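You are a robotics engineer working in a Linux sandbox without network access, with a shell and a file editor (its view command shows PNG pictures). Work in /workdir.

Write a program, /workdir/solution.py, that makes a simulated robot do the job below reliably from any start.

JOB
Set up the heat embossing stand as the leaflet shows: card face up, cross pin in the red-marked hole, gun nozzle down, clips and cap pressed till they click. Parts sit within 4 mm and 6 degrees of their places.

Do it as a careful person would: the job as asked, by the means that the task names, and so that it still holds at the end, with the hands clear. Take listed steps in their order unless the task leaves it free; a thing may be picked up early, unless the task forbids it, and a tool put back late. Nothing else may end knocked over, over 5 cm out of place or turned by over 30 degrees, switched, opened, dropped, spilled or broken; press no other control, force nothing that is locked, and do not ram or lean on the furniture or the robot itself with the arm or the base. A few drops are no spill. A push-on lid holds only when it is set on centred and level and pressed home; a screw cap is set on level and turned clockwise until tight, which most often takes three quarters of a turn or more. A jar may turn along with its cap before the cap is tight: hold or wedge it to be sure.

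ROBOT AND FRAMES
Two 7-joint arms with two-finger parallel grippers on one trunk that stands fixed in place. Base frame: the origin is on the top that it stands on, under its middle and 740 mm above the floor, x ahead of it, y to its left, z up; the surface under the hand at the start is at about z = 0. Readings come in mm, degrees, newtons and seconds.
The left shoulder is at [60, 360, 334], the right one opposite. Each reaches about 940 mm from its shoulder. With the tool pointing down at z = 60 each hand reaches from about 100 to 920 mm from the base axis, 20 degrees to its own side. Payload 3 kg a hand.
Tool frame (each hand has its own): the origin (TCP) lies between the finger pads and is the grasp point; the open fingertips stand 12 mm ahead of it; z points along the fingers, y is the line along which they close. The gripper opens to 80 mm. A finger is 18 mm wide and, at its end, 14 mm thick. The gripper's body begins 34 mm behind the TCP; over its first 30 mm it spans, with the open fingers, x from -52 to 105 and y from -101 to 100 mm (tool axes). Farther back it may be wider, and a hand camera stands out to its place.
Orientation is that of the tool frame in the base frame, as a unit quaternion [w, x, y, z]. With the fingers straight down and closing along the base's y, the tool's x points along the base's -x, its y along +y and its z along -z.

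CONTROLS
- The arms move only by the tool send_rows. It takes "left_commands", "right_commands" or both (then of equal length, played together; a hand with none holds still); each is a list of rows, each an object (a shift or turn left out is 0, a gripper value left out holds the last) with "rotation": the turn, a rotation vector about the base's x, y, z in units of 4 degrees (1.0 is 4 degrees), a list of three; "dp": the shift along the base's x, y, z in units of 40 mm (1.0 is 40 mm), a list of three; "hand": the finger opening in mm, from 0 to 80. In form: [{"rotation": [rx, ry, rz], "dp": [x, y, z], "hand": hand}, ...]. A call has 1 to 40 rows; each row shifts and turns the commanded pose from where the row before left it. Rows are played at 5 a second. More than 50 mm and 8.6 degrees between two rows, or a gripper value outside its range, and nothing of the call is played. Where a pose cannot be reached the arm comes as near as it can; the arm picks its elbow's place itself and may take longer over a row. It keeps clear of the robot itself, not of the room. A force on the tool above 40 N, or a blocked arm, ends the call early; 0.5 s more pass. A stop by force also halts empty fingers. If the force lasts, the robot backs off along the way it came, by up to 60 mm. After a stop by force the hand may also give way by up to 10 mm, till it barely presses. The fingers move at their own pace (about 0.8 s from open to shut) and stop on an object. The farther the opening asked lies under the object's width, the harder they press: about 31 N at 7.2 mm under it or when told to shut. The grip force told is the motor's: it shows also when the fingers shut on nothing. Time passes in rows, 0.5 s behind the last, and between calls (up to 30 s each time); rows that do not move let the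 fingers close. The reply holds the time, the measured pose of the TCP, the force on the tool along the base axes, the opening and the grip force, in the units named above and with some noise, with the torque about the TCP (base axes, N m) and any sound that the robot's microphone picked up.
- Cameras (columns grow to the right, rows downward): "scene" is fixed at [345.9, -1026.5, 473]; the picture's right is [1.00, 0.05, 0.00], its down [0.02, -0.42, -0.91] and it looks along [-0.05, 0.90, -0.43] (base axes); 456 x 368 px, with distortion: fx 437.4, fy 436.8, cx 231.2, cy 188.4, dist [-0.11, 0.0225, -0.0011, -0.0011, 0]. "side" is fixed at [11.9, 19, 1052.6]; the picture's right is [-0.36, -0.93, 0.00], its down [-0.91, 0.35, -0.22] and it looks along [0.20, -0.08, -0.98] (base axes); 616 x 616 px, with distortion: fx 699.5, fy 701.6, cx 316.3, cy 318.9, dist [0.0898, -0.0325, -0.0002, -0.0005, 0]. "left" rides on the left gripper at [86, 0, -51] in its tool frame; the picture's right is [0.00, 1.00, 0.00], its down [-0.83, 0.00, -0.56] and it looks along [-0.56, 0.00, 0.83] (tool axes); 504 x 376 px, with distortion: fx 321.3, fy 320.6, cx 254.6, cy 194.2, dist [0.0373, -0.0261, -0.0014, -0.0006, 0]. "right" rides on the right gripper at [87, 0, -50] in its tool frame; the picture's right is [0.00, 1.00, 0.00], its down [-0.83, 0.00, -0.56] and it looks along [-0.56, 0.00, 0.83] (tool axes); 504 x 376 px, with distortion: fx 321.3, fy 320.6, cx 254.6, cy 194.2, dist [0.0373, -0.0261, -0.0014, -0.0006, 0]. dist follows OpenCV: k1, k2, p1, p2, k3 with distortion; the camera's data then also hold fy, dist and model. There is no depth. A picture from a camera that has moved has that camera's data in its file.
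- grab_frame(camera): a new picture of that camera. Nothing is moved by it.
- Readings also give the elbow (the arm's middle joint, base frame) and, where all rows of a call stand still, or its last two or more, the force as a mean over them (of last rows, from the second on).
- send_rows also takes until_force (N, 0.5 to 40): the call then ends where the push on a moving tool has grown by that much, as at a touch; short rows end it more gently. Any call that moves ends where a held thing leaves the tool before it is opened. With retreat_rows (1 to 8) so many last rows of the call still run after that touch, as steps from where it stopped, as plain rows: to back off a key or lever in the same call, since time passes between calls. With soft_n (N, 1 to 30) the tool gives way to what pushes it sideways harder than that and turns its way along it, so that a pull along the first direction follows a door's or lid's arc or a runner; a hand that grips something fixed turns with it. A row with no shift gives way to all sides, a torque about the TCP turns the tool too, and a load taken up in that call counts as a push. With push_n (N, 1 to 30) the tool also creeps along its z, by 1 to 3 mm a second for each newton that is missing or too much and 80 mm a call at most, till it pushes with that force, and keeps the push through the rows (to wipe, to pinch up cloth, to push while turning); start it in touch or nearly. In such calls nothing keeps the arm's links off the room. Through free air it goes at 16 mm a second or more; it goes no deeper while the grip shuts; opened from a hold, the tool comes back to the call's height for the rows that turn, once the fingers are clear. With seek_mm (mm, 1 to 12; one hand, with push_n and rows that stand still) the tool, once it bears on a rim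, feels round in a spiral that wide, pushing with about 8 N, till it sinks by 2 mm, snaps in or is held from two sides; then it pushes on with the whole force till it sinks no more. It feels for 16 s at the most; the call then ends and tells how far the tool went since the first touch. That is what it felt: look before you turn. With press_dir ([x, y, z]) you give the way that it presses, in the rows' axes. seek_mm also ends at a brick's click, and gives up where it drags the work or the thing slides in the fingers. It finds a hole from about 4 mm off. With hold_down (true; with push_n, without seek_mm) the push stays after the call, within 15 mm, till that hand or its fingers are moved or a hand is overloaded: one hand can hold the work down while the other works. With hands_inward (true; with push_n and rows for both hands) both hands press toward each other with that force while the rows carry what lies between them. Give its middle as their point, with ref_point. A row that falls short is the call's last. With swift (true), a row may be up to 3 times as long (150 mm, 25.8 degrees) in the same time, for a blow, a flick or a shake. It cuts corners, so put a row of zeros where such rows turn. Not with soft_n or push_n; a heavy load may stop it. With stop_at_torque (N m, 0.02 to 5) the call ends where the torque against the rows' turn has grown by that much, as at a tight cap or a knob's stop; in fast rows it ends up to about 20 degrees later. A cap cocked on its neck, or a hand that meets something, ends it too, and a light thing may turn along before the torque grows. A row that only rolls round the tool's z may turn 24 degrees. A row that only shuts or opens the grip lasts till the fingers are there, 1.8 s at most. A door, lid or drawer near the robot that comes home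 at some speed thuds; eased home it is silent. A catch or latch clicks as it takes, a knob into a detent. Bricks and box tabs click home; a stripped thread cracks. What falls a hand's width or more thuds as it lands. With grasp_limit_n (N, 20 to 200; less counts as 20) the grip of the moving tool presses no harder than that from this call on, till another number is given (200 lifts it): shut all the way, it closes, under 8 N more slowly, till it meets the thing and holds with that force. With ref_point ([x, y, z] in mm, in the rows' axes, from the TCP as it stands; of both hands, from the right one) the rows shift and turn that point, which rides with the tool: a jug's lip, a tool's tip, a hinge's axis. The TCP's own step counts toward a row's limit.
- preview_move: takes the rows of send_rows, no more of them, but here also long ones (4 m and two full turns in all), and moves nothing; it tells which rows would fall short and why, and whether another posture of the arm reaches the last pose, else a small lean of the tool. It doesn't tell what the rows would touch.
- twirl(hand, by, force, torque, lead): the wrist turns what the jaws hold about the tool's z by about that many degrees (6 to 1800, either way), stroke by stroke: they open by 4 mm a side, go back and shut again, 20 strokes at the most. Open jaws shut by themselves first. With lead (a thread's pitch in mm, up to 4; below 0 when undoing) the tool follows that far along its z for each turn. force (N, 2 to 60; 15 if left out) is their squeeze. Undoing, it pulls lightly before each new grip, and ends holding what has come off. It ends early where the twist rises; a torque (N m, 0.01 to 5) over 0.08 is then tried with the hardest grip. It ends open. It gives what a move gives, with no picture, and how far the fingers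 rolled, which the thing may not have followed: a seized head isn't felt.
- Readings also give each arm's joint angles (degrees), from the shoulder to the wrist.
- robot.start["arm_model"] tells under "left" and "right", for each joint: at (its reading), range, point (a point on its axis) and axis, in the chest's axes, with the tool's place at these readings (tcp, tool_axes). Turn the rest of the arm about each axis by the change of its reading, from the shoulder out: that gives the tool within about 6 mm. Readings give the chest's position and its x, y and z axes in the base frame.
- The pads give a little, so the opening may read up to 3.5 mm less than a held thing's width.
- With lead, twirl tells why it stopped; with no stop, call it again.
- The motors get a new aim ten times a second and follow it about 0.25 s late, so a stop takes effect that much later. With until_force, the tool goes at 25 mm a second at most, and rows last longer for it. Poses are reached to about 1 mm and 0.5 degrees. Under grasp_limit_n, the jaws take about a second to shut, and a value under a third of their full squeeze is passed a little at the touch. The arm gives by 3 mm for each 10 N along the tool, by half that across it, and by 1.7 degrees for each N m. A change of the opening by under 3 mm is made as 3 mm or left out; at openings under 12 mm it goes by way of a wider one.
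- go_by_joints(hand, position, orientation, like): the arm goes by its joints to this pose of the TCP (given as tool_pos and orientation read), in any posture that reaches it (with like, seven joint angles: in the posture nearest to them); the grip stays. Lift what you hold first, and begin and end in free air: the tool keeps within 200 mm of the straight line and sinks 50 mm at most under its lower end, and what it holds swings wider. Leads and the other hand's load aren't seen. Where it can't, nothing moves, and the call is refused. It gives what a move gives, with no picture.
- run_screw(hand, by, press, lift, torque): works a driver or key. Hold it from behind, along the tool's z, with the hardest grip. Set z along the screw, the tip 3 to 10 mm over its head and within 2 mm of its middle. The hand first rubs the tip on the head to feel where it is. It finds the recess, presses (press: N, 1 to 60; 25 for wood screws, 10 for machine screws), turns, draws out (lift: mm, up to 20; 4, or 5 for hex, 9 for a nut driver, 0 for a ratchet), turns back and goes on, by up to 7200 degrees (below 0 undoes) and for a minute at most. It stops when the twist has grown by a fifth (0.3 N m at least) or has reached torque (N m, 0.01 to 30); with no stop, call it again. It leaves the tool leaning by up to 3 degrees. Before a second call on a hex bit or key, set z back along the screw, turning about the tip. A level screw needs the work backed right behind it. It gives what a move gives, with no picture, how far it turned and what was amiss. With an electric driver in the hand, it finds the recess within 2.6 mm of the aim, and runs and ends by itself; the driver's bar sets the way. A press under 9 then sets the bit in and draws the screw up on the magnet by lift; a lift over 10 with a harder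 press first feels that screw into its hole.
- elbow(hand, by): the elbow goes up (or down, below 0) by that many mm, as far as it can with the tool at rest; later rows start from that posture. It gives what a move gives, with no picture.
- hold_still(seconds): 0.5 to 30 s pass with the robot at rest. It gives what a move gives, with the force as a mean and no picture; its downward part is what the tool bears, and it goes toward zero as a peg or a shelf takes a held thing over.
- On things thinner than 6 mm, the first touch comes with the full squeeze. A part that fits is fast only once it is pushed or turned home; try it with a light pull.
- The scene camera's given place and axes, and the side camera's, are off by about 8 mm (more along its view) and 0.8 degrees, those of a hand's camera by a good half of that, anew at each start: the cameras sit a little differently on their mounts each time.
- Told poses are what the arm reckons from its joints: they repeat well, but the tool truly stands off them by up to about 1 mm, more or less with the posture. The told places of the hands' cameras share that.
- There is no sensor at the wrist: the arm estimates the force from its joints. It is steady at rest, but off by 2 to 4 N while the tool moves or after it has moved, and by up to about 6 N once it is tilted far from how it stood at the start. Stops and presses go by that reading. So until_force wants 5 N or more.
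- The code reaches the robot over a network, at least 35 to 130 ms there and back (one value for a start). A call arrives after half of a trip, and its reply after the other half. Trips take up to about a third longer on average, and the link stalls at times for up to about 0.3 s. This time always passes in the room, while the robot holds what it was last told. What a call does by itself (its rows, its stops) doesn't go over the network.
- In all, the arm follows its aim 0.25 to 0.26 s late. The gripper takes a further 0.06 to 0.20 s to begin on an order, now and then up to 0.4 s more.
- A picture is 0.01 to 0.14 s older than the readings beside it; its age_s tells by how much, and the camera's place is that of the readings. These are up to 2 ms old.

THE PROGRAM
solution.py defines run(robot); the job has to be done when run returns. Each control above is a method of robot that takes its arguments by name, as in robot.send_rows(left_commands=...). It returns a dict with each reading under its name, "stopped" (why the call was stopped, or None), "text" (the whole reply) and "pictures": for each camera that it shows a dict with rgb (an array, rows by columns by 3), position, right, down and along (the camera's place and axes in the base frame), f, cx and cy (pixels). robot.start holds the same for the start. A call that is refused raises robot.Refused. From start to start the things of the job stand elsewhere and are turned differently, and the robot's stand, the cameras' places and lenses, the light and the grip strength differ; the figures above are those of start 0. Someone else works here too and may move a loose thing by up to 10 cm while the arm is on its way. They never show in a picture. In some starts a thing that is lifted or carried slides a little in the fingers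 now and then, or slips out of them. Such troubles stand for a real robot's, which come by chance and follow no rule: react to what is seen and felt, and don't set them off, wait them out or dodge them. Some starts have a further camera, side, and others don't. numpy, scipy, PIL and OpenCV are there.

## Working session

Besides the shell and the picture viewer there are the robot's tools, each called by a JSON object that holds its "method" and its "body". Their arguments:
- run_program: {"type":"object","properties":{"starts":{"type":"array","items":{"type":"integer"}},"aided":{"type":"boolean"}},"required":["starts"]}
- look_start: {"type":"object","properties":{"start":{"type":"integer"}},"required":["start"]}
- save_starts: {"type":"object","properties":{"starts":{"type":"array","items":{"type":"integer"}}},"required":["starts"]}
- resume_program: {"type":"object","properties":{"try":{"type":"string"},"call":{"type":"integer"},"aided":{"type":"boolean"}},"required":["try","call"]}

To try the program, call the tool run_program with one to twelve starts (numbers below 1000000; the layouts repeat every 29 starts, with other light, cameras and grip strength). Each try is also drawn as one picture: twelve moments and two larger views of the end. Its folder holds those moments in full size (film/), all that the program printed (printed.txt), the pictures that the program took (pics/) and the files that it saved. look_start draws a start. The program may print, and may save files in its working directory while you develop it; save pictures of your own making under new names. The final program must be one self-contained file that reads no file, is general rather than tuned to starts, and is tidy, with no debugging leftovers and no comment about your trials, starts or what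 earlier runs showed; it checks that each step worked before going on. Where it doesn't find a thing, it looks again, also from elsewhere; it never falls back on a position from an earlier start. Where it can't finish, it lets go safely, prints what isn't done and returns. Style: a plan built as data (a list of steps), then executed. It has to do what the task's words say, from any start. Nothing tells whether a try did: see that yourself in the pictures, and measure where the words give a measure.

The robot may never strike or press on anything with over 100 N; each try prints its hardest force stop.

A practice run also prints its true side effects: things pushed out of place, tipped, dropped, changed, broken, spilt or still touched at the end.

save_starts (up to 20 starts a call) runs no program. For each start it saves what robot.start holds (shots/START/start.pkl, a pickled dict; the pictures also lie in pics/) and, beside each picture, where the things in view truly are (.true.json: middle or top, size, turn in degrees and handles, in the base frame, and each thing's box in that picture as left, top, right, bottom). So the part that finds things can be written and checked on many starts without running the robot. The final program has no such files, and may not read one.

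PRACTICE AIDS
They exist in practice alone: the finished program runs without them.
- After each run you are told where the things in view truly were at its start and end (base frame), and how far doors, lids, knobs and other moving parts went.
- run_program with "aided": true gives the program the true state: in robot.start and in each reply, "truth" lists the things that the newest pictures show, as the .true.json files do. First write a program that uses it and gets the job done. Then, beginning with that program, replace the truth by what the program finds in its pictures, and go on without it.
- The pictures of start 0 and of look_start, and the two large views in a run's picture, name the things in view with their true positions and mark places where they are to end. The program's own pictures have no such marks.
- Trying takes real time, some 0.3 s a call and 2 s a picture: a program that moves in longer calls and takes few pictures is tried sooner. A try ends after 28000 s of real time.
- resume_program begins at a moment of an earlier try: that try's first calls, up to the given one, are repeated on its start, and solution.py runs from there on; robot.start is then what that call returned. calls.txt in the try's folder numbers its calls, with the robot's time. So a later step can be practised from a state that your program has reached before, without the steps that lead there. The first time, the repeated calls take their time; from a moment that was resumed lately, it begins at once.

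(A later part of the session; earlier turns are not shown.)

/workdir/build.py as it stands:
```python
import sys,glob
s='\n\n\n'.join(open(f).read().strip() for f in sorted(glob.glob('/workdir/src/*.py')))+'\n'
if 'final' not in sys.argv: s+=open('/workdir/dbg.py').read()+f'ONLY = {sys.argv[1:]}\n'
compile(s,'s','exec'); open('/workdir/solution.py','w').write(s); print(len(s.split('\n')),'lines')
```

{"method": "run_program", "body": {"starts": [153,154,155,156,157,158,159,160,161,162,163,164]}}

```text
start 153: the program ran to its end; ended at 678 s after 493 calls; force stops 0; side effects: none; picture: runs/053_start153/film.png
truly, at the start (base frame, mm): gold powder pot middle [174.0, -155.0, 17.0], turned -102.0 degrees; copper powder pot middle [179.0, -57.0, 17.0], turned 78.0 degrees; silver powder pot middle [274.0, -38.0, 28.0], turned 26.0 degrees; white tile middle [542.0, 230.0, 13.0], turned -55.0 degrees; powdered card middle [380.0, 205.0, 20.0], turned -90.0 degrees; square column middle [490.0, 85.0, 88.0], turned -90.0 degrees; cross pin middle [405.0, -288.0, 18.0], turned 152.0 degrees; holder arm middle [372.0, 95.0, 25.0], turned -90.0 degrees; cordless heat gun middle [496.0, -360.0, 32.0], turned -180.0 degrees; red clip middle [231.0, 207.0, 18.0], turned -170.0 degrees; red clip middle [268.0, 287.0, 18.0], turned 120.0 degrees; column cap middle [168.0, 75.0, 8.0], turned 125.0 degrees; heat stand leaflet middle [668.0, -86.0, 133.0], turned -89.0 degrees; stand base middle [430.0, -100.0, 31.0], turned -90.0 degrees; purple project board middle [385.0, -100.0, 16.0], turned -90.0 degrees; teal ribbon reel middle [720.0, -600.0, 10.0], turned 90.0 degrees
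truly, at the end (base frame, mm): gold powder pot middle [380.0, -186.0, 42.0], turned 139.0 degrees; copper powder pot middle [431.0, -186.0, 42.0], turned -21.0 degrees; silver powder pot middle [480.0, -187.0, 42.0], turned 5.0 degrees; white tile middle [403.0, -65.0, 27.0], turned -90.0 degrees; powdered card middle [402.0, -65.0, 33.0], turned -90.0 degrees; square column middle [476.0, -65.0, 102.0], turned -90.0 degrees; cross pin middle [476.0, -69.0, 110.0], turned -2.0 degrees; holder arm middle [432.0, -65.0, 126.0], turned -90.0 degrees; cordless heat gun middle [397.0, -65.0, 175.0], turned -71.0 degrees; red clip middle [402.0, -118.0, 44.0], turned 149.0 degrees; red clip middle [402.0, -12.0, 44.0], turned 90.0 degrees; column cap middle [474.0, -65.0, 181.0], turned 125.0 degrees
The stand is set up.

start 154: the program ran to its end; ended at 602 s after 425 calls; force stops 0; side effects: none; picture: runs/053_start154/film.png
truly, at the start (base frame, mm): gold powder pot middle [306.0, -118.0, 28.0], turned -153.0 degrees; copper powder pot middle [228.0, -202.0, 28.0], turned 12.0 degrees; silver powder pot middle [201.0, -264.0, 23.0], turned 148.0 degrees; white tile middle [537.0, 160.0, 13.0], turned 28.0 degrees; powdered card middle [380.0, 105.0, 20.0], turned -90.0 degrees; square column middle [490.0, -15.0, 88.0], turned -90.0 degrees; cross pin middle [406.0, -388.0, 18.0], turned 152.0 degrees; holder arm middle [395.0, -19.0, 25.0], turned 66.0 degrees; cordless heat gun middle [496.0, -460.0, 32.0], turned -180.0 degrees; red clip middle [227.0, 121.0, 18.0], turned -69.0 degrees; red clip middle [299.0, 196.0, 16.0], turned -140.0 degrees; column cap middle [242.0, -81.0, 17.0], turned -69.0 degrees; heat stand leaflet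 middle [676.0, -253.0, 133.0], turned -89.0 degrees; stand base middle [430.0, -200.0, 31.0], turned -90.0 degrees; purple project board middle [385.0, -200.0, 16.0], turned -90.0 degrees; napkin middle [431.0, 361.0, 27.0], its own corners [[329.0, 467.0, 45.0], [367.0, 330.0, 0.0], [522.0, 266.0, 8.0], [581.0, 347.0, 15.0]], 23% lying open
truly, at the end (base frame, mm): gold powder pot middle [380.0, -286.0, 42.0], turned -113.0 degrees; copper powder pot middle [430.0, -286.0, 42.0], turned 102.0 degrees; silver powder pot middle [481.0, -286.0, 42.0], turned -102.0 degrees; white tile middle [402.0, -165.0, 27.0], turned 90.0 degrees; powdered card middle [403.0, -164.0, 33.0], turned -90.0 degrees; square column middle [476.0, -165.0, 102.0], turned -90.0 degrees; cross pin middle [476.0, -169.0, 110.0], turned 0.0 degrees; holder arm middle [432.0, -165.0, 126.0], turned -90.0 degrees; cordless heat gun middle [397.0, -164.0, 175.0], turned -93.0 degrees; red clip middle [402.0, -218.0, 44.0], turned 170.0 degrees; red clip middle [402.0, -112.0, 44.0], turned -86.0 degrees; column cap middle [474.0, -165.0, 181.0], turned -59.0 degrees; heat stand leaflet middle [676.0, -253.0, 133.0], turned -89.0 degrees
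The stand is set up.

start 155: the program ran to its end; ended at 645 s after 476 calls; force stops 0; side effects: none; picture: runs/053_start155/film.png
truly, at the start (base frame, mm): gold powder pot middle [242.0, -170.0, 28.0], turned -24.0 degrees; copper powder pot middle [177.0, -101.0, 17.0], turned 104.0 degrees; silver powder pot middle [297.0, -147.0, 28.0], turned 94.0 degrees; white tile middle [474.0, 159.0, 13.0], turned 95.0 degrees; powdered card middle [380.0, 205.0, 20.0], turned -90.0 degrees; square column middle [490.0, 85.0, 88.0], turned -90.0 degrees; cross pin middle [405.0, -288.0, 18.0], turned 152.0 degrees; holder arm middle [372.0, 95.0, 25.0], turned -90.0 degrees; cordless heat gun middle [496.0, -360.0, 32.0], turned -180.0 degrees; red clip middle [242.0, 254.0, 18.0], turned -178.0 degrees; red clip middle [309.0, 244.0, 18.0], turned -90.0 degrees; column cap middle [319.0, -24.0, 17.0], turned -126.0 degrees; heat stand leaflet middle [672.0, -71.0, 133.0], turned -92.0 degrees; stand base middle [430.0, -100.0, 31.0], turned -90.0 degrees; purple project board middle [385.0, -100.0, 16.0], turned -90.0 degrees; teal ribbon reel middle [720.0, -600.0, 10.0], turned 90.0 degrees
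truly, at the end (base frame, mm): gold powder pot middle [380.0, -186.0, 42.0], turned -3.0 degrees; copper powder pot middle [430.0, -185.0, 42.0], turned 141.0 degrees; silver powder pot middle [480.0, -187.0, 42.0], turned 74.0 degrees; white tile middle [403.0, -65.0, 27.0], turned 90.0 degrees; powdered card middle [402.0, -64.0, 33.0], turned -90.0 degrees; square column middle [476.0, -65.0, 102.0], turned -90.0 degrees; cross pin middle [476.0, -68.0, 110.0], turned -180.0 degrees; holder arm middle [432.0, -65.0, 126.0], turned -90.0 degrees; cordless heat gun middle [397.0, -65.0, 175.0], turned -71.0 degrees; red clip middle [402.0, -118.0, 44.0], turned 142.0 degrees; red clip middle [402.0, -12.0, 44.0], turned -110.0 degrees; column cap middle [474.0, -65.0, 181.0], turned -67.0 degrees
The stand is set up.

start 156: the program ran to its end; ended at 550 s after 426 calls; force stops 0; side effects: none; picture: runs/053_start156/film.png
truly, at the start (base frame, mm): gold powder pot middle [202.0, 3.0, 19.0], turned 70.0 degrees; copper powder pot middle [221.0, -166.0, 28.0], turned 21.0 degrees; silver powder pot middle [276.0, -148.0, 28.0], turned 88.0 degrees; white tile middle [458.0, 304.0, 11.0], turned -126.0 degrees; powdered card middle [380.0, 205.0, 20.0], turned -90.0 degrees; square column middle [490.0, 85.0, 88.0], turned -90.0 degrees; cross pin middle [405.0, -288.0, 18.0], turned 152.0 degrees; holder arm middle [372.0, 95.0, 25.0], turned -90.0 degrees; cordless heat gun middle [496.0, -360.0, 32.0], turned -180.0 degrees; red clip middle [257.0, 249.0, 18.0], turned -141.0 degrees; red clip middle [269.0, 120.0, 18.0], turned -105.0 degrees; column cap middle [256.0, 46.0, 17.0], turned -80.0 degrees; heat stand leaflet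 middle [675.0, -66.0, 133.0], turned -89.0 degrees; stand base middle [430.0, -100.0, 31.0], turned -90.0 degrees; purple project board middle [385.0, -100.0, 16.0], turned -90.0 degrees; napkin middle [431.0, 461.0, 27.0], its own corners [[329.0, 567.0, 45.0], [367.0, 430.0, 0.0], [522.0, 365.0, 8.0], [581.0, 446.0, 15.0]], 23% lying open
truly, at the end (base frame, mm): gold powder pot middle [380.0, -186.0, 42.0], turned 30.0 degrees; copper powder pot middle [431.0, -186.0, 42.0], turned 11.0 degrees; silver powder pot middle [480.0, -187.0, 42.0], turned 67.0 degrees; white tile middle [403.0, -65.0, 27.0], turned -90.0 degrees; powdered card middle [403.0, -65.0, 33.0], turned -90.0 degrees; square column middle [476.0, -65.0, 102.0], turned -90.0 degrees; cross pin middle [476.0, -71.0, 110.0], turned -2.0 degrees; holder arm middle [432.0, -64.0, 126.0], turned -90.0 degrees; cordless heat gun middle [397.0, -64.0, 175.0], turned -72.0 degrees; red clip middle [402.0, -118.0, 44.0], turned 180.0 degrees; red clip middle [402.0, -12.0, 44.0], turned -125.0 degrees; column cap middle [474.0, -64.0, 181.0], turned -111.0 degrees
The stand is set up.

start 157: the program ran to its end; ended at 1245 s after 845 calls; force stops 0; side effects: none; picture: runs/053_start157/film.png
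truly, at the start (base frame, mm): gold powder pot middle [298.0, -107.0, 28.0], turned -70.0 degrees; copper powder pot middle [182.0, -308.0, 17.0], turned -87.0 degrees; silver powder pot middle [248.0, -224.0, 28.0], turned 170.0 degrees; white tile middle [495.0, 57.0, 13.0], turned 179.0 degrees; powdered card middle [380.0, 105.0, 20.0], turned -90.0 degrees; square column middle [490.0, -15.0, 88.0], turned -90.0 degrees; cross pin middle [406.0, -388.0, 18.0], turned 152.0 degrees; holder arm middle [372.0, -5.0, 25.0], turned -90.0 degrees; cordless heat gun middle [496.0, -460.0, 32.0], turned -180.0 degrees; red clip middle [177.0, 85.0, 9.0], turned -76.0 degrees; red clip middle [291.0, 106.0, 18.0], turned -73.0 degrees; column cap middle [324.0, -218.0, 17.0], turned 0.0 degrees; stand base middle [430.0, -200.0, 31.0], turned -90.0 degrees; purple project board middle [385.0, -200.0, 16.0], turned -90.0 degrees; heat stand leaflet middle [679.0, -175.0, 133.0], turned -92.0 degrees; napkin middle [431.0, 361.0, 27.0], its own corners [[329.0, 467.0, 45.0], [367.0, 330.0, 0.0], [522.0, 266.0, 8.0], [581.0, 347.0, 15.0]], 23% lying open
truly, at the end (base frame, mm): gold powder pot middle [380.0, -284.0, 42.0], turned -11.0 degrees; copper powder pot middle [430.0, -285.0, 42.0], turned 27.0 degrees; silver powder pot middle [480.0, -284.0, 42.0], turned -111.0 degrees; white tile middle [402.0, -163.0, 27.0], turned -90.0 degrees; powdered card middle [402.0, -163.0, 33.0], turned -90.0 degrees; square column middle [476.0, -163.0, 102.0], turned -90.0 degrees; cross pin middle [476.0, -169.0, 110.0], turned 0.0 degrees; holder arm middle [432.0, -163.0, 126.0], turned -90.0 degrees; cordless heat gun middle [397.0, -163.0, 175.0], turned -92.0 degrees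; red clip middle [402.0, -217.0, 44.0], turned 161.0 degrees; red clip middle [402.0, -111.0, 44.0], turned -131.0 degrees; column cap middle [473.0, -163.0, 181.0], turned 79.0 degrees; heat stand leaflet middle [679.0, -175.0, 133.0], turned -92.0 degrees
Trying again, as the copper pot has slid too far in the fingers.
Trying again, as the pin is held up 31 mm short of its place.
The stand is set up.

start 158: the program ran to its end; ended at 533 s after 422 calls; force stops 1, the hardest at 40 N; side effects: none; picture: runs/053_start158/film.png
truly, at the start (base frame, mm): gold powder pot middle [290.0, 46.0, 28.0], turned 135.0 degrees; copper powder pot middle [197.0, 73.0, 19.0], turned -137.0 degrees; silver powder pot middle [201.0, 8.0, 19.0], turned -84.0 degrees; white tile middle [476.0, 271.0, 13.0], turned 88.0 degrees; powdered card middle [380.0, 305.0, 20.0], turned -90.0 degrees; square column middle [490.0, 185.0, 88.0], turned -90.0 degrees; cross pin middle [405.0, -188.0, 18.0], turned 152.0 degrees; holder arm middle [388.0, 159.0, 25.0], turned -87.0 degrees; cordless heat gun middle [496.0, -260.0, 32.0], turned -180.0 degrees; red clip middle [272.0, 342.0, 18.0], turned 83.0 degrees; red clip middle [275.0, 397.0, 16.0], turned 11.0 degrees; column cap middle [125.0, 116.0, 8.0], turned 4.0 degrees; heat stand leaflet middle [664.0, 41.0, 133.0], turned -90.0 degrees; stand base middle [430.0, 0.0, 31.0], turned -90.0 degrees; napkin middle [431.0, 561.0, 27.0], its own corners [[329.0, 667.0, 45.0], [367.0, 530.0, 0.0], [522.0, 465.0, 8.0], [581.0, 546.0, 15.0]], 23% lying open; purple project board middle [385.0, 0.0, 16.0], turned -90.0 degrees
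truly, at the end (base frame, mm): gold powder pot middle [380.0, -85.0, 42.0], turned 105.0 degrees; copper powder pot middle [430.0, -86.0, 42.0], turned 164.0 degrees; silver powder pot middle [481.0, -86.0, 42.0], turned -124.0 degrees; white tile middle [403.0, 35.0, 27.0], turned 90.0 degrees; powdered card middle [402.0, 35.0, 33.0], turned -90.0 degrees; square column middle [476.0, 35.0, 102.0], turned -90.0 degrees; cross pin middle [476.0, 32.0, 110.0], turned 180.0 degrees; holder arm middle [432.0, 36.0, 126.0], turned -90.0 degrees; cordless heat gun middle [397.0, 36.0, 175.0], turned -42.0 degrees; red clip middle [402.0, -18.0, 44.0], turned 94.0 degrees; red clip middle [402.0, 88.0, 44.0], turned 24.0 degrees; column cap middle [473.0, 35.0, 181.0], turned -16.0 degrees
The stand is set up.

start 159: the program ran to its end; ended at 569 s after 433 calls; force stops 0; side effects: none; picture: runs/053_start159/film.png
truly, at the start (base frame, mm): gold powder pot middle [199.0, -58.0, 19.0], turned 164.0 degrees; copper powder pot middle [297.0, -55.0, 28.0], turned -56.0 degrees; silver powder pot middle [230.0, -137.0, 28.0], turned -144.0 degrees; white tile middle [552.0, 151.0, 13.0], turned -139.0 degrees; powdered card middle [380.0, 155.0, 20.0], turned -90.0 degrees; square column middle [490.0, 35.0, 88.0], turned -90.0 degrees; cross pin middle [405.0, -338.0, 18.0], turned 152.0 degrees; holder arm middle [372.0, 45.0, 25.0], turned -90.0 degrees; cordless heat gun middle [496.0, -410.0, 32.0], turned -180.0 degrees; red clip middle [271.0, 206.0, 18.0], turned 14.0 degrees; red clip middle [213.0, 92.0, 16.0], turned 115.0 degrees; column cap middle [236.0, 0.0, 17.0], turned 41.0 degrees; heat stand leaflet middle [671.0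, -180.0, 133.0], turned -92.0 degrees; stand base middle [430.0, -150.0, 31.0], turned -90.0 degrees; napkin middle [431.0, 411.0, 27.0], its own corners [[329.0, 517.0, 45.0], [367.0, 380.0, 0.0], [522.0, 315.0, 8.0], [581.0, 396.0, 15.0]], 23% lying open; patterned paper pad middle [665.0, 490.0, 5.0], turned -83.0 degrees
truly, at the end (base frame, mm): gold powder pot middle [380.0, -237.0, 42.0], turned 135.0 degrees; copper powder pot middle [431.0, -236.0, 42.0], turned -76.0 degrees; silver powder pot middle [480.0, -236.0, 42.0], turned -54.0 degrees; white tile middle [403.0, -115.0, 27.0], turned -90.0 degrees; powdered card middle [402.0, -115.0, 33.0], turned -90.0 degrees; square column middle [476.0, -115.0, 102.0], turned -90.0 degrees; cross pin middle [476.0, -121.0, 110.0], turned 0.0 degrees; holder arm middle [432.0, -115.0, 126.0], turned -90.0 degrees; cordless heat gun middle [397.0, -115.0, 175.0], turned -97.0 degrees; red clip middle [402.0, -168.0, 44.0], turned -36.0 degrees; red clip middle [402.0, -62.0, 44.0], turned 48.0 degrees; column cap middle [474.0, -115.0, 181.0], turned 11.0 degrees; heat stand leaflet middle [671.0, -180.0, 133.0], turned -92.0 degrees
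The stand is set up.

start 160: the program ran to its end; ended at 606 s after 453 calls; force stops 0; side effects: none; picture: runs/053_start160/film.png
truly, at the start (base frame, mm): gold powder pot middle [140.0, 6.0, 19.0], turned -85.0 degrees; copper powder pot middle [309.0, -203.0, 28.0], turned -73.0 degrees; silver powder pot middle [245.0, -18.0, 28.0], turned 140.0 degrees; white tile middle [380.0, 296.0, 12.0], turned 96.0 degrees; powdered card middle [380.0, 205.0, 20.0], turned -90.0 degrees; square column middle [490.0, 85.0, 88.0], turned -90.0 degrees; cross pin middle [405.0, -288.0, 18.0], turned 152.0 degrees; holder arm middle [372.0, 95.0, 25.0], turned -90.0 degrees; cordless heat gun middle [496.0, -360.0, 32.0], turned -180.0 degrees; red clip middle [170.0, 197.0, 9.0], turned -132.0 degrees; red clip middle [303.0, 259.0, 18.0], turned 52.0 degrees; column cap middle [227.0, 43.0, 17.0], turned -88.0 degrees; heat stand leaflet middle [670.0, -126.0, 133.0], turned -92.0 degrees; stand base middle [430.0, -100.0, 31.0], turned -90.0 degrees; purple project board middle [385.0, -100.0, 16.0], turned -90.0 degrees; napkin middle [431.0, 461.0, 27.0], its own corners [[329.0, 567.0, 45.0], [367.0, 430.0, 0.0], [522.0, 365.0, 8.0], [581.0, 446.0, 15.0]], 23% lying open
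truly, at the end (base frame, mm): gold powder pot middle [381.0, -186.0, 42.0], turned -75.0 degrees; copper powder pot middle [431.0, -187.0, 42.0], turned -93.0 degrees; silver powder pot middle [481.0, -185.0, 42.0], turned 110.0 degrees; white tile middle [403.0, -65.0, 27.0], turned 90.0 degrees; powdered card middle [402.0, -65.0, 33.0], turned -90.0 degrees; square column middle [476.0, -65.0, 102.0], turned -90.0 degrees; cross pin middle [476.0, -70.0, 110.0], turned -1.0 degrees; holder arm middle [432.0, -65.0, 126.0], turned -90.0 degrees; cordless heat gun middle [397.0, -65.0, 175.0], turned -81.0 degrees; red clip middle [402.0, -12.0, 44.0], turned -164.0 degrees; red clip middle [402.0, -118.0, 44.0], turned 21.0 degrees; column cap middle [474.0, -65.0, 181.0], turned -108.0 degrees
The stand is set up.

start 161: the program ran to its end; ended at 620 s after 472 calls; force stops 0; side effects: none; picture: runs/053_start161/film.png
truly, at the start (base frame, mm): gold powder pot middle [182.0, -146.0, 17.0], turned 85.0 degrees; copper powder pot middle [199.0, -206.0, 19.0], turned 113.0 degrees; silver powder pot middle [291.0, -97.0, 28.0], turned 134.0 degrees; white tile middle [558.0, 230.0, 12.0], turned -164.0 degrees; powdered card middle [380.0, 205.0, 20.0], turned -90.0 degrees; square column middle [490.0, 85.0, 88.0], turned -90.0 degrees; cross pin middle [405.0, -288.0, 18.0], turned 152.0 degrees; holder arm middle [372.0, 95.0, 25.0], turned -90.0 degrees; cordless heat gun middle [496.0, -360.0, 32.0], turned -180.0 degrees; red clip middle [163.0, 171.0, 9.0], turned 125.0 degrees; red clip middle [227.0, 275.0, 18.0], turned -75.0 degrees; column cap middle [322.0, 6.0, 17.0], turned 92.0 degrees; heat stand leaflet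 middle [670.0, -100.0, 133.0], turned -90.0 degrees; stand base middle [430.0, -100.0, 31.0], turned -90.0 degrees; purple project board middle [385.0, -100.0, 16.0], turned -90.0 degrees; napkin middle [431.0, 461.0, 27.0], its own corners [[329.0, 567.0, 45.0], [367.0, 430.0, 0.0], [522.0, 365.0, 8.0], [581.0, 446.0, 15.0]], 23% lying open
truly, at the end (base frame, mm): gold powder pot middle [380.0, -186.0, 42.0], turned -153.0 degrees; copper powder pot middle [431.0, -186.0, 42.0], turned 114.0 degrees; silver powder pot middle [481.0, -186.0, 42.0], turned 114.0 degrees; white tile middle [403.0, -65.0, 27.0], turned 90.0 degrees; powdered card middle [402.0, -65.0, 33.0], turned -90.0 degrees; square column middle [476.0, -65.0, 102.0], turned -90.0 degrees; cross pin middle [476.0, -69.0, 110.0], turned -179.0 degrees; holder arm middle [432.0, -65.0, 126.0], turned -90.0 degrees; cordless heat gun middle [397.0, -65.0, 175.0], turned -71.0 degrees; red clip middle [402.0, -12.0, 44.0], turned 96.0 degrees; red clip middle [402.0, -118.0, 44.0], turned -55.0 degrees; column cap middle [474.0, -65.0, 181.0], turned 52.0 degrees
The stand is set up.

start 162: the program ran to its end; ended at 626 s after 462 calls; force stops 0; side effects: none; picture: runs/053_start162/film.png
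truly, at the start (base frame, mm): gold powder pot middle [301.0, -46.0, 28.0], turned 154.0 degrees; copper powder pot middle [305.0, 11.0, 28.0], turned 85.0 degrees; silver powder pot middle [180.0, 56.0, 17.0], turned 88.0 degrees; white tile middle [485.0, 355.0, 11.0], turned 117.0 degrees; powdered card middle [380.0, 255.0, 20.0], turned -90.0 degrees; square column middle [490.0, 135.0, 88.0], turned -90.0 degrees; cross pin middle [405.0, -238.0, 18.0], turned 152.0 degrees; holder arm middle [372.0, 145.0, 25.0], turned -90.0 degrees; cordless heat gun middle [496.0, -310.0, 32.0], turned -180.0 degrees; red clip middle [268.0, 229.0, 18.0], turned 81.0 degrees; red clip middle [222.0, 331.0, 18.0], turned -103.0 degrees; column cap middle [299.0, 63.0, 17.0], turned -13.0 degrees; heat stand leaflet middle [670.0, -50.0, 133.0], turned -90.0 degrees; stand base middle [430.0, -50.0, 31.0], turned -90.0 degrees; napkin middle [431.0, 511.0, 27.0], its own corners [[329.0, 617.0, 45.0], [367.0, 480.0, 0.0], [522.0, 415.0, 8.0], [581.0, 496.0, 15.0]], 23% lying open; purple project board middle [385.0, -50.0, 16.0], turned -90.0 degrees
truly, at the end (base frame, mm): gold powder pot middle [380.0, -137.0, 42.0], turned 154.0 degrees; copper powder pot middle [430.0, -135.0, 42.0], turned 34.0 degrees; silver powder pot middle [480.0, -135.0, 42.0], turned -5.0 degrees; white tile middle [403.0, -15.0, 27.0], turned 90.0 degrees; powdered card middle [403.0, -14.0, 33.0], turned -90.0 degrees; square column middle [476.0, -15.0, 102.0], turned -90.0 degrees; cross pin middle [476.0, -18.0, 110.0], turned -180.0 degrees; holder arm middle [432.0, -15.0, 126.0], turned -90.0 degrees; cordless heat gun middle [397.0, -15.0, 175.0], turned -51.0 degrees; red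 clip middle [402.0, 38.0, 44.0], turned 51.0 degrees; red clip middle [402.0, -68.0, 44.0], turned -103.0 degrees; column cap middle [474.0, -15.0, 181.0], turned -42.0 degrees
The stand is set up.

start 163: the program ran to its end; ended at 594 s after 453 calls; force stops 0; side effects: none; picture: runs/053_start163/film.png
truly, at the start (base frame, mm): gold powder pot middle [282.0, -141.0, 28.0], turned 27.0 degrees; copper powder pot middle [197.0, -168.0, 19.0], turned 154.0 degrees; silver powder pot middle [272.0, -205.0, 28.0], turned 13.0 degrees; white tile middle [504.0, 280.0, 13.0], turned -22.0 degrees; powdered card middle [380.0, 205.0, 20.0], turned -90.0 degrees; square column middle [490.0, 85.0, 88.0], turned -90.0 degrees; cross pin middle [406.0, -288.0, 18.0], turned 152.0 degrees; holder arm middle [372.0, 95.0, 25.0], turned -90.0 degrees; cordless heat gun middle [496.0, -360.0, 32.0], turned -180.0 degrees; red clip middle [171.0, 237.0, 9.0], turned 16.0 degrees; red clip middle [285.0, 191.0, 18.0], turned 47.0 degrees; column cap middle [213.0, 43.0, 14.0], turned -144.0 degrees; stand base middle [430.0, -100.0, 31.0], turned -90.0 degrees; heat stand leaflet middle [669.0, -21.0, 133.0], turned -91.0 degrees; purple project board middle [385.0, -100.0, 16.0], turned -90.0 degrees; napkin middle [431.0, 461.0, 27.0], its own corners [[329.0, 567.0, 45.0], [367.0, 430.0, 0.0], [522.0, 366.0, 8.0], [581.0, 447.0, 15.0]], 23% lying open
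truly, at the end (base frame, mm): gold powder pot middle [380.0, -186.0, 42.0], turned 26.0 degrees; copper powder pot middle [430.0, -186.0, 42.0], turned 144.0 degrees; silver powder pot middle [480.0, -186.0, 42.0], turned 84.0 degrees; white tile middle [402.0, -65.0, 27.0], turned -90.0 degrees; powdered card middle [404.0, -65.0, 33.0], turned -90.0 degrees; square column middle [476.0, -65.0, 102.0], turned -90.0 degrees; cross pin middle [476.0, -68.0, 110.0], turned -178.0 degrees; holder arm middle [432.0, -65.0, 126.0], turned -90.0 degrees; cordless heat gun middle [397.0, -64.0, 175.0], turned -72.0 degrees; red clip middle [402.0, -118.0, 44.0], turned 16.0 degrees; red clip middle [402.0, -12.0, 44.0], turned 47.0 degrees; column cap middle [473.0, -64.0, 181.0], turned 92.0 degrees
Trying again, as the card has left the fingers.
The stand is set up.

start 164: the program ran to its end; ended at 794 s after 601 calls; force stops 0; side effects: none; picture: runs/053_start164/film.png
truly, at the start (base frame, mm): gold powder pot middle [248.0, -182.0, 28.0], turned -160.0 degrees; copper powder pot middle [134.0, -74.0, 17.0], turned -104.0 degrees; silver powder pot middle [132.0, -198.0, 17.0], turned 85.0 degrees; white tile middle [513.0, 122.0, 11.0], turned -166.0 degrees; powdered card middle [330.0, 155.0, 20.0], turned -90.0 degrees; square column middle [440.0, 35.0, 88.0], turned -90.0 degrees; cross pin middle [356.0, -338.0, 18.0], turned 152.0 degrees; holder arm middle [322.0, 45.0, 25.0], turned -90.0 degrees; cordless heat gun middle [446.0, -410.0, 32.0], turned -180.0 degrees; red clip middle [210.0, 174.0, 18.0], turned 28.0 degrees; red clip middle [210.0, 63.0, 18.0], turned -62.0 degrees; column cap middle [208.0, -17.0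, 17.0], turned 39.0 degrees; heat stand leaflet middle [615.0, -153.0, 133.0], turned -90.0 degrees; stand base middle [380.0, -150.0, 31.0], turned -90.0 degrees; teal ribbon reel middle [670.0, -650.0, 10.0], turned 90.0 degrees; purple project board middle [335.0, -150.0, 16.0], turned -90.0 degrees
truly, at the end (base frame, mm): gold powder pot middle [330.0, -237.0, 42.0], turned -168.0 degrees; copper powder pot middle [380.0, -236.0, 42.0], turned -141.0 degrees; silver powder pot middle [431.0, -236.0, 42.0], turned 18.0 degrees; white tile middle [352.0, -114.0, 27.0], turned -90.0 degrees; powdered card middle [352.0, -114.0, 33.0], turned -90.0 degrees; square column middle [426.0, -115.0, 102.0], turned -90.0 degrees; cross pin middle [426.0, -118.0, 110.0], turned -180.0 degrees; holder arm middle [382.0, -115.0, 126.0], turned -90.0 degrees; cordless heat gun middle [347.0, -115.0, 175.0], turned -92.0 degrees; red clip middle [352.0, -62.0, 44.0], turned -3.0 degrees; red clip middle [352.0, -168.0, 44.0], turned -163.0 degrees; column cap middle [424.0, -115.0, 181.0], turned 29.0 degrees; heat stand leaflet middle [615.0, -153.0, 133.0], turned -90.0 degrees
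Trying again, as the gold pot is not where it was.
The stand is set up.
```

```bash
cd /workdir; cmp solution.py final_053.py && echo same; ls runs/053_start157 runs/053_start157/pics | head -120; wc -l runs/053_start157/calls.txt; sed -n 1,8p runs/053_start157/calls.txt | cut -c1-200; cat runs/053_start157/printed.txt
```

```text
same
runs/053_start157:
calls.txt
film
film.png
pics
printed.txt
solution.py

runs/053_start157/pics:
000_left.json
000_left.png
000_right.json
000_right.png
000_scene.json
000_scene.png
000_side.json
000_side.png
007_left.json
007_left.png
011_left.json
011_left.png
016_left.json
016_left.png
020_left.json
020_left.png
027_right.json
027_right.png
032_right.json
032_right.png
036_right.json
036_right.png
041_right.json
041_right.png
046_right.json
046_right.png
051_right.json
051_right.png
058_left.json
058_left.png
063_left.json
063_left.png
075_right.json
075_right.png
090_right.json
090_right.png
097_right.json
097_right.png
106_left.json
106_left.png
118_left.json
118_left.png
129_left.json
129_left.png
134_left.json
134_left.png
139_left.json
139_left.png
146_left.json
146_left.png
158_left.json
158_left.png
167_left.json
167_left.png
174_left.json
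174_left.png
185_left.json
185_left.png
195_left.json
195_left.png
205_right.json
205_right.png
216_right.json
216_right.png
234_right.json
234_right.png
240_right.json
240_right.png
251_right.json
251_right.png
265_right.json
265_right.png
274_left.json
274_left.png
285_left.json
285_left.png
292_left.json
292_left.png
298_left.json
298_left.png
310_left.json
310_left.png
316_left.json
316_left.png
325_left.json
325_left.png
329_left.json
329_left.png
336_left.json
336_left.png
347_left.json
347_left.png
355_left.json
355_left.png
364_right.json
364_right.png
373_left.json
373_left.png
383_left.json
383_left.png
391_left.json
391_left.png
400_left.json
400_left.png
409_left.json
409_left.png
420_left.json
420_left.png
428_left.json
428_left.png
439_left.json
845 runs/053_start157/calls.txt
1 0.1 s preview_move
2 2.3 s send_rows
3 2.5 s preview_move
4 4.9 s send_rows
5 5.9 s send_rows
6 6.0 s grab_frame
7 6.1 s preview_move
8 8.3 s send_rows
Trying again, as the copper pot has slid too far in the fingers.
Trying again, as the pin is held up 31 mm short of its place.
The stand is set up.
```

View /workdir/runs/053_start157/film.png

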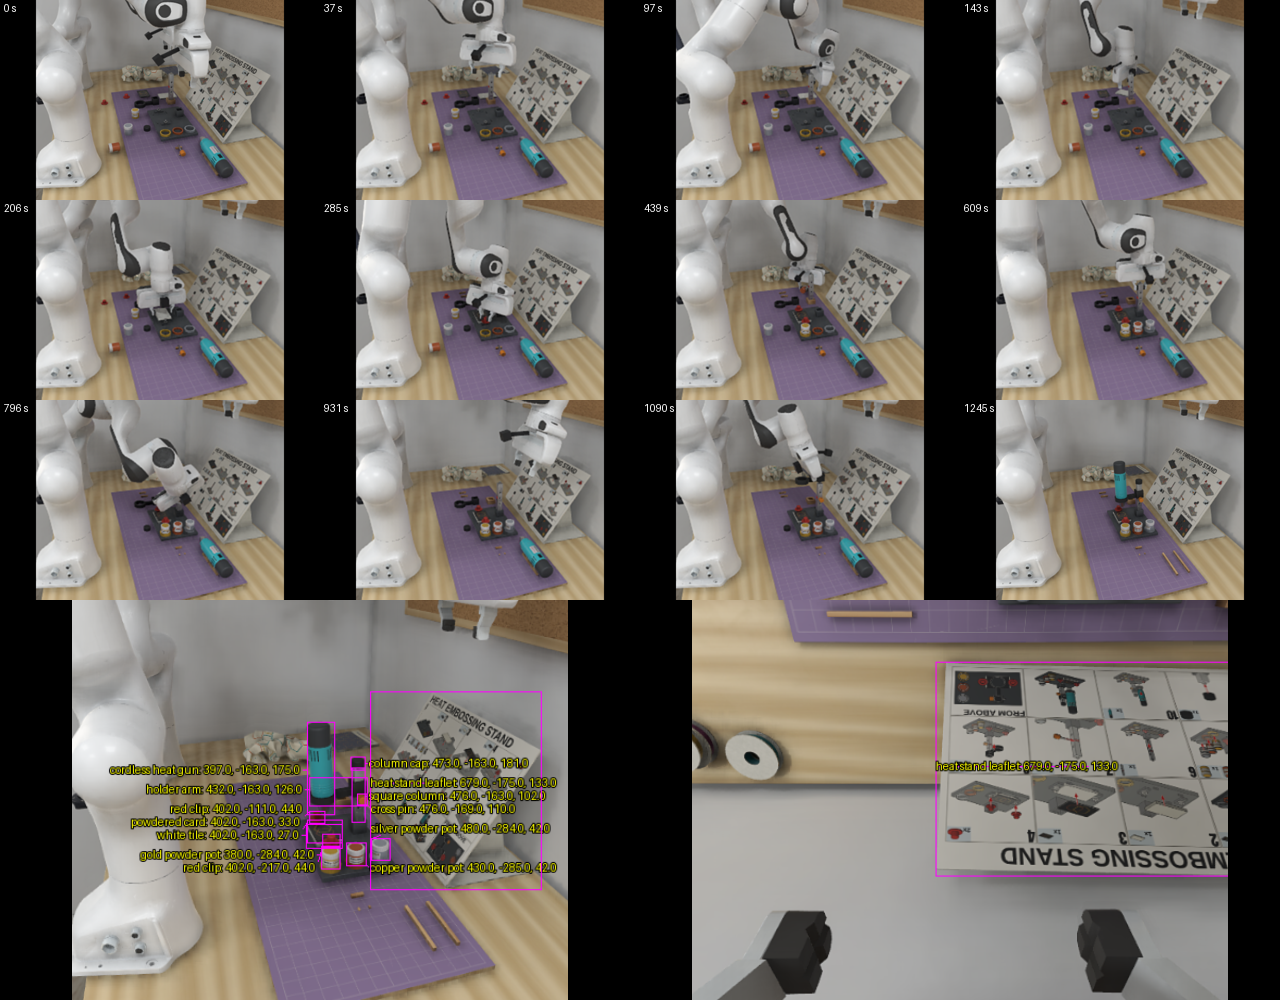

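```bash
cd /workdir && ls runs/053_start157/pics/*.png | sed 's/.*\///' | tr '\n' ' '; echo; awk '$4=="grab_frame"{printf "%s@%s ", $1,$2}' runs/053_start157/calls.txt; cat mont.py | head -20
```

```text
000_left.png 000_right.png 000_scene.png 000_side.png 007_left.png 011_left.png 016_left.png 020_left.png 027_right.png 032_right.png 036_right.png 041_right.png 046_right.png 051_right.png 058_left.png 063_left.png 075_right.png 090_right.png 097_right.png 106_left.png 118_left.png 129_left.png 134_left.png 139_left.png 146_left.png 158_left.png 167_left.png 174_left.png 185_left.png 195_left.png 205_right.png 216_right.png 234_right.png 240_right.png 251_right.png 265_right.png 274_left.png 285_left.png 292_left.png 298_left.png 310_left.png 316_left.png 325_left.png 329_left.png 336_left.png 347_left.png 355_left.png 364_right.png 373_left.png 383_left.png 391_left.png 400_left.png 409_left.png 420_left.png 428_left.png 439_left.png 445_left.png 455_right.png 465_right.png 479_right.png 485_right.png 495_right.png 505_right.png 513_left.png 524_left.png 533_left.png 540_left.png 548_left.png 556_left.png 566_left.png 577_left.png 584_left.png 597_left.png 609_left.png 620_left.png 630_left.png 648_left.png 654_right.png 660_left.png 664_left.png 668_left.png 672_left.png 676_left.png 683_right.png 687_right.png 691_right.png 695_right.png 706_right.png 733_right.png 744_right.png 750_right.png 756_right.png 767_right.png 777_right.png 781_right.png 790_left.png 802_left.png 813_left.png 817_left.png 823_right.png 831_left.png 842_left.png 856_left.png 864_right.png 874_right.png 884_right.png 888_right.png 894_left.png 900_right.png 
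6@6.0 10@9.4 14@12.6 18@15.9 24@21.5 28@25.1 32@28.3 36@31.6 40@38.6 44@43.5 50@50.8 54@55.7 63@96.6 75@119.3 81@128.3 89@140.1 99@154.1 109@171.8 113@175.1 118@180.8 124@189.4 135@203.1 143@214.1 149@219.0 159@231.4 168@243.4 177@257.3 187@271.2 204@290.7 210@296.9 220@309.3 233@324.7 241@335.5 252@347.8 258@357.1 264@366.7 275@385.4 280@393.9 289@406.4 293@411.2 299@417.2 310@432.9 317@442.7 326@455.3 334@465.5 344@480.7 351@493.3 360@507.6 368@521.1 379@539.0 386@547.0 397@562.5 403@571.4 412@583.4 422@595.0 435@612.7 441@619.5 451@634.5 460@645.7 468@655.6 479@669.4 487@686.0 494@701.3 501@716.6 509@732.6 519@750.5 529@768.9 536@784.1 548@804.4 560@824.5 570@842.9 580@860.8 597@889.1 603@898.1 609@906.1 613@916.4 617@919.9 621@923.1 625@926.4 631@931.9 635@935.5 639@938.8 643@942.0 654@960.5 680@987.2 691@1012.6 697@1020.8 703@1028.7 713@1041.0 723@1061.0 727@1066.0 736@1079.8 747@1091.6 758@1115.2 762@1120.5 768@1129.1 776@1141.5 786@1154.4 800@1170.8 808@1180.7 818@1194.0 827@1210.6 831@1215.2 837@1224.2 843@1234.6 import sys,cv2,numpy as np
def mont(ims,cols,out,scale=1):
    ims=[cv2.imread(i) if isinstance(i,str) else i for i in ims]
    h=max(i.shape[0] for i in ims);w=max(i.shape[1] for i in ims)
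    rows=(len(ims)+cols-1)//cols
    M=np.zeros((rows*h,cols*w,3),np.uint8)
    for k,i in enumerate(ims):
        M[k//cols*h:k//cols*h+i.shape[0],k%cols*w:k%cols*w+i.shape[1]]=i
    if scale!=1: M=cv2.resize(M,None,fx=scale,fy=scale,interpolation=cv2.INTER_CUBIC if scale>1 else cv2.INTER_AREA)
    cv2.imwrite(out,M)
if __name__=='__main__':
    mont(sys.argv[4:],int(sys.argv[2]),sys.argv[1],float(sys.argv[3]))
```

```bash
cd /workdir && P=runs/053_start157/pics; python3 mont.py v/s.png 3 1 $P/495_right.png $P/505_right.png $P/513_left.png $P/524_left.png $P/533_left.png $P/540_left.png $P/577_left.png $P/630_left.png $P/648_left.png
```

```text
(no output)
```

View /workdir/v/s.png

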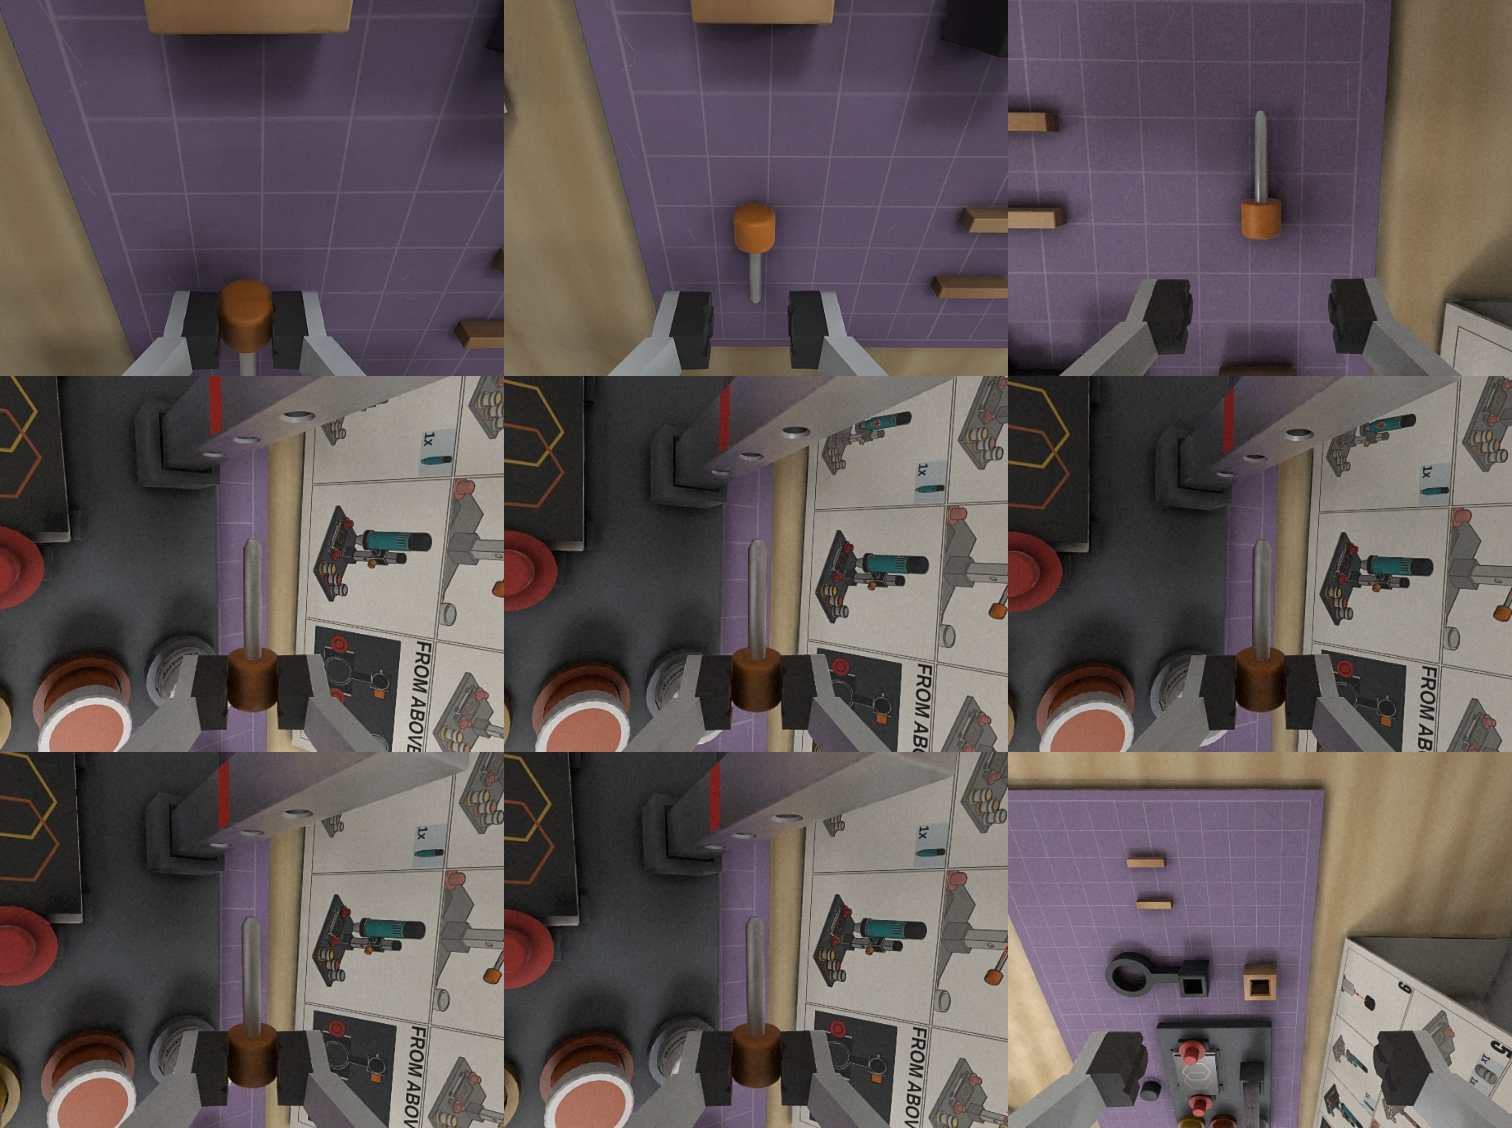

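```bash
cd /workdir && python3 build.py
```

```text
2238 lines
```

{"method": "run_program", "body": {"starts": [157,158], "aided": true}}

```text
start 157: the program ran to its end; ended at 907 s after 611 calls; force stops 0; side effects: none; picture: runs/054_start157/film.png
truly, at the start (base frame, mm): gold powder pot middle [298.0, -107.0, 28.0], turned -70.0 degrees; copper powder pot middle [182.0, -308.0, 17.0], turned -87.0 degrees; silver powder pot middle [248.0, -224.0, 28.0], turned 170.0 degrees; white tile middle [495.0, 57.0, 13.0], turned 179.0 degrees; powdered card middle [380.0, 105.0, 20.0], turned -90.0 degrees; square column middle [490.0, -15.0, 88.0], turned -90.0 degrees; cross pin middle [406.0, -388.0, 18.0], turned 152.0 degrees; holder arm middle [372.0, -5.0, 25.0], turned -90.0 degrees; cordless heat gun middle [496.0, -460.0, 32.0], turned -180.0 degrees; red clip middle [177.0, 85.0, 9.0], turned -76.0 degrees; red clip middle [291.0, 106.0, 18.0], turned -73.0 degrees; column cap middle [324.0, -218.0, 17.0], turned 0.0 degrees; stand base middle [430.0, -200.0, 31.0], turned -90.0 degrees; purple project board middle [385.0, -200.0, 16.0], turned -90.0 degrees; heat stand leaflet middle [679.0, -175.0, 133.0], turned -92.0 degrees; napkin middle [431.0, 361.0, 27.0], its own corners [[329.0, 467.0, 45.0], [367.0, 330.0, 0.0], [522.0, 266.0, 8.0], [581.0, 347.0, 15.0]], 23% lying open
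truly, at the end (base frame, mm): gold powder pot middle [380.0, -284.0, 42.0], turned -11.0 degrees; copper powder pot middle [430.0, -286.0, 42.0], turned -146.0 degrees; silver powder pot middle [480.0, -285.0, 42.0], turned -100.0 degrees; white tile middle [403.0, -164.0, 27.0], turned -90.0 degrees; powdered card middle [403.0, -164.0, 33.0], turned -90.0 degrees; square column middle [476.0, -164.0, 102.0], turned -90.0 degrees; cross pin middle [476.0, -172.0, 110.0], turned 1.0 degrees; holder arm middle [432.0, -165.0, 126.0], turned -90.0 degrees; cordless heat gun middle [397.0, -165.0, 175.0], turned -91.0 degrees; red clip middle [402.0, -217.0, 44.0], turned 160.0 degrees; red clip middle [402.0, -111.0, 44.0], turned -129.0 degrees; column cap middle [474.0, -164.0, 181.0], turned 79.0 degrees; heat stand leaflet middle [679.0, -175.0, 133.0], turned -92.0 degrees
Trying again, as the tile has left the fingers.
Trying again, as the holder has slid too far in the fingers.
The stand is set up.

start 158: the program ran to its end; ended at 540 s after 421 calls; force stops 0; side effects: none; picture: runs/054_start158/film.png
truly, at the start (base frame, mm): gold powder pot middle [290.0, 46.0, 28.0], turned 135.0 degrees; copper powder pot middle [197.0, 73.0, 19.0], turned -137.0 degrees; silver powder pot middle [201.0, 8.0, 19.0], turned -84.0 degrees; white tile middle [476.0, 271.0, 13.0], turned 88.0 degrees; powdered card middle [380.0, 305.0, 20.0], turned -90.0 degrees; square column middle [490.0, 185.0, 88.0], turned -90.0 degrees; cross pin middle [405.0, -188.0, 18.0], turned 152.0 degrees; holder arm middle [388.0, 159.0, 25.0], turned -87.0 degrees; cordless heat gun middle [496.0, -260.0, 32.0], turned -180.0 degrees; red clip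 middle [272.0, 342.0, 18.0], turned 83.0 degrees; red clip middle [275.0, 397.0, 16.0], turned 11.0 degrees; column cap middle [125.0, 116.0, 8.0], turned 4.0 degrees; heat stand leaflet middle [664.0, 41.0, 133.0], turned -90.0 degrees; stand base middle [430.0, 0.0, 31.0], turned -90.0 degrees; napkin middle [431.0, 561.0, 27.0], its own corners [[329.0, 667.0, 45.0], [367.0, 530.0, 0.0], [522.0, 465.0, 8.0], [581.0, 546.0, 15.0]], 23% lying open; purple project board middle [385.0, 0.0, 16.0], turned -90.0 degrees
truly, at the end (base frame, mm): gold powder pot middle [380.0, -85.0, 42.0], turned 104.0 degrees; copper powder pot middle [430.0, -86.0, 42.0], turned 164.0 degrees; silver powder pot middle [480.0, -86.0, 42.0], turned -123.0 degrees; white tile middle [403.0, 35.0, 27.0], turned 90.0 degrees; powdered card middle [403.0, 35.0, 33.0], turned -90.0 degrees; square column middle [476.0, 35.0, 102.0], turned -90.0 degrees; cross pin middle [476.0, 28.0, 110.0], turned -180.0 degrees; holder arm middle [432.0, 36.0, 126.0], turned -90.0 degrees; cordless heat gun middle [397.0, 36.0, 175.0], turned -42.0 degrees; red clip middle [402.0, -18.0, 44.0], turned 93.0 degrees; red clip middle [402.0, 88.0, 44.0], turned 23.0 degrees; column cap middle [473.0, 35.0, 181.0], turned -17.0 degrees
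The stand is set up.
```

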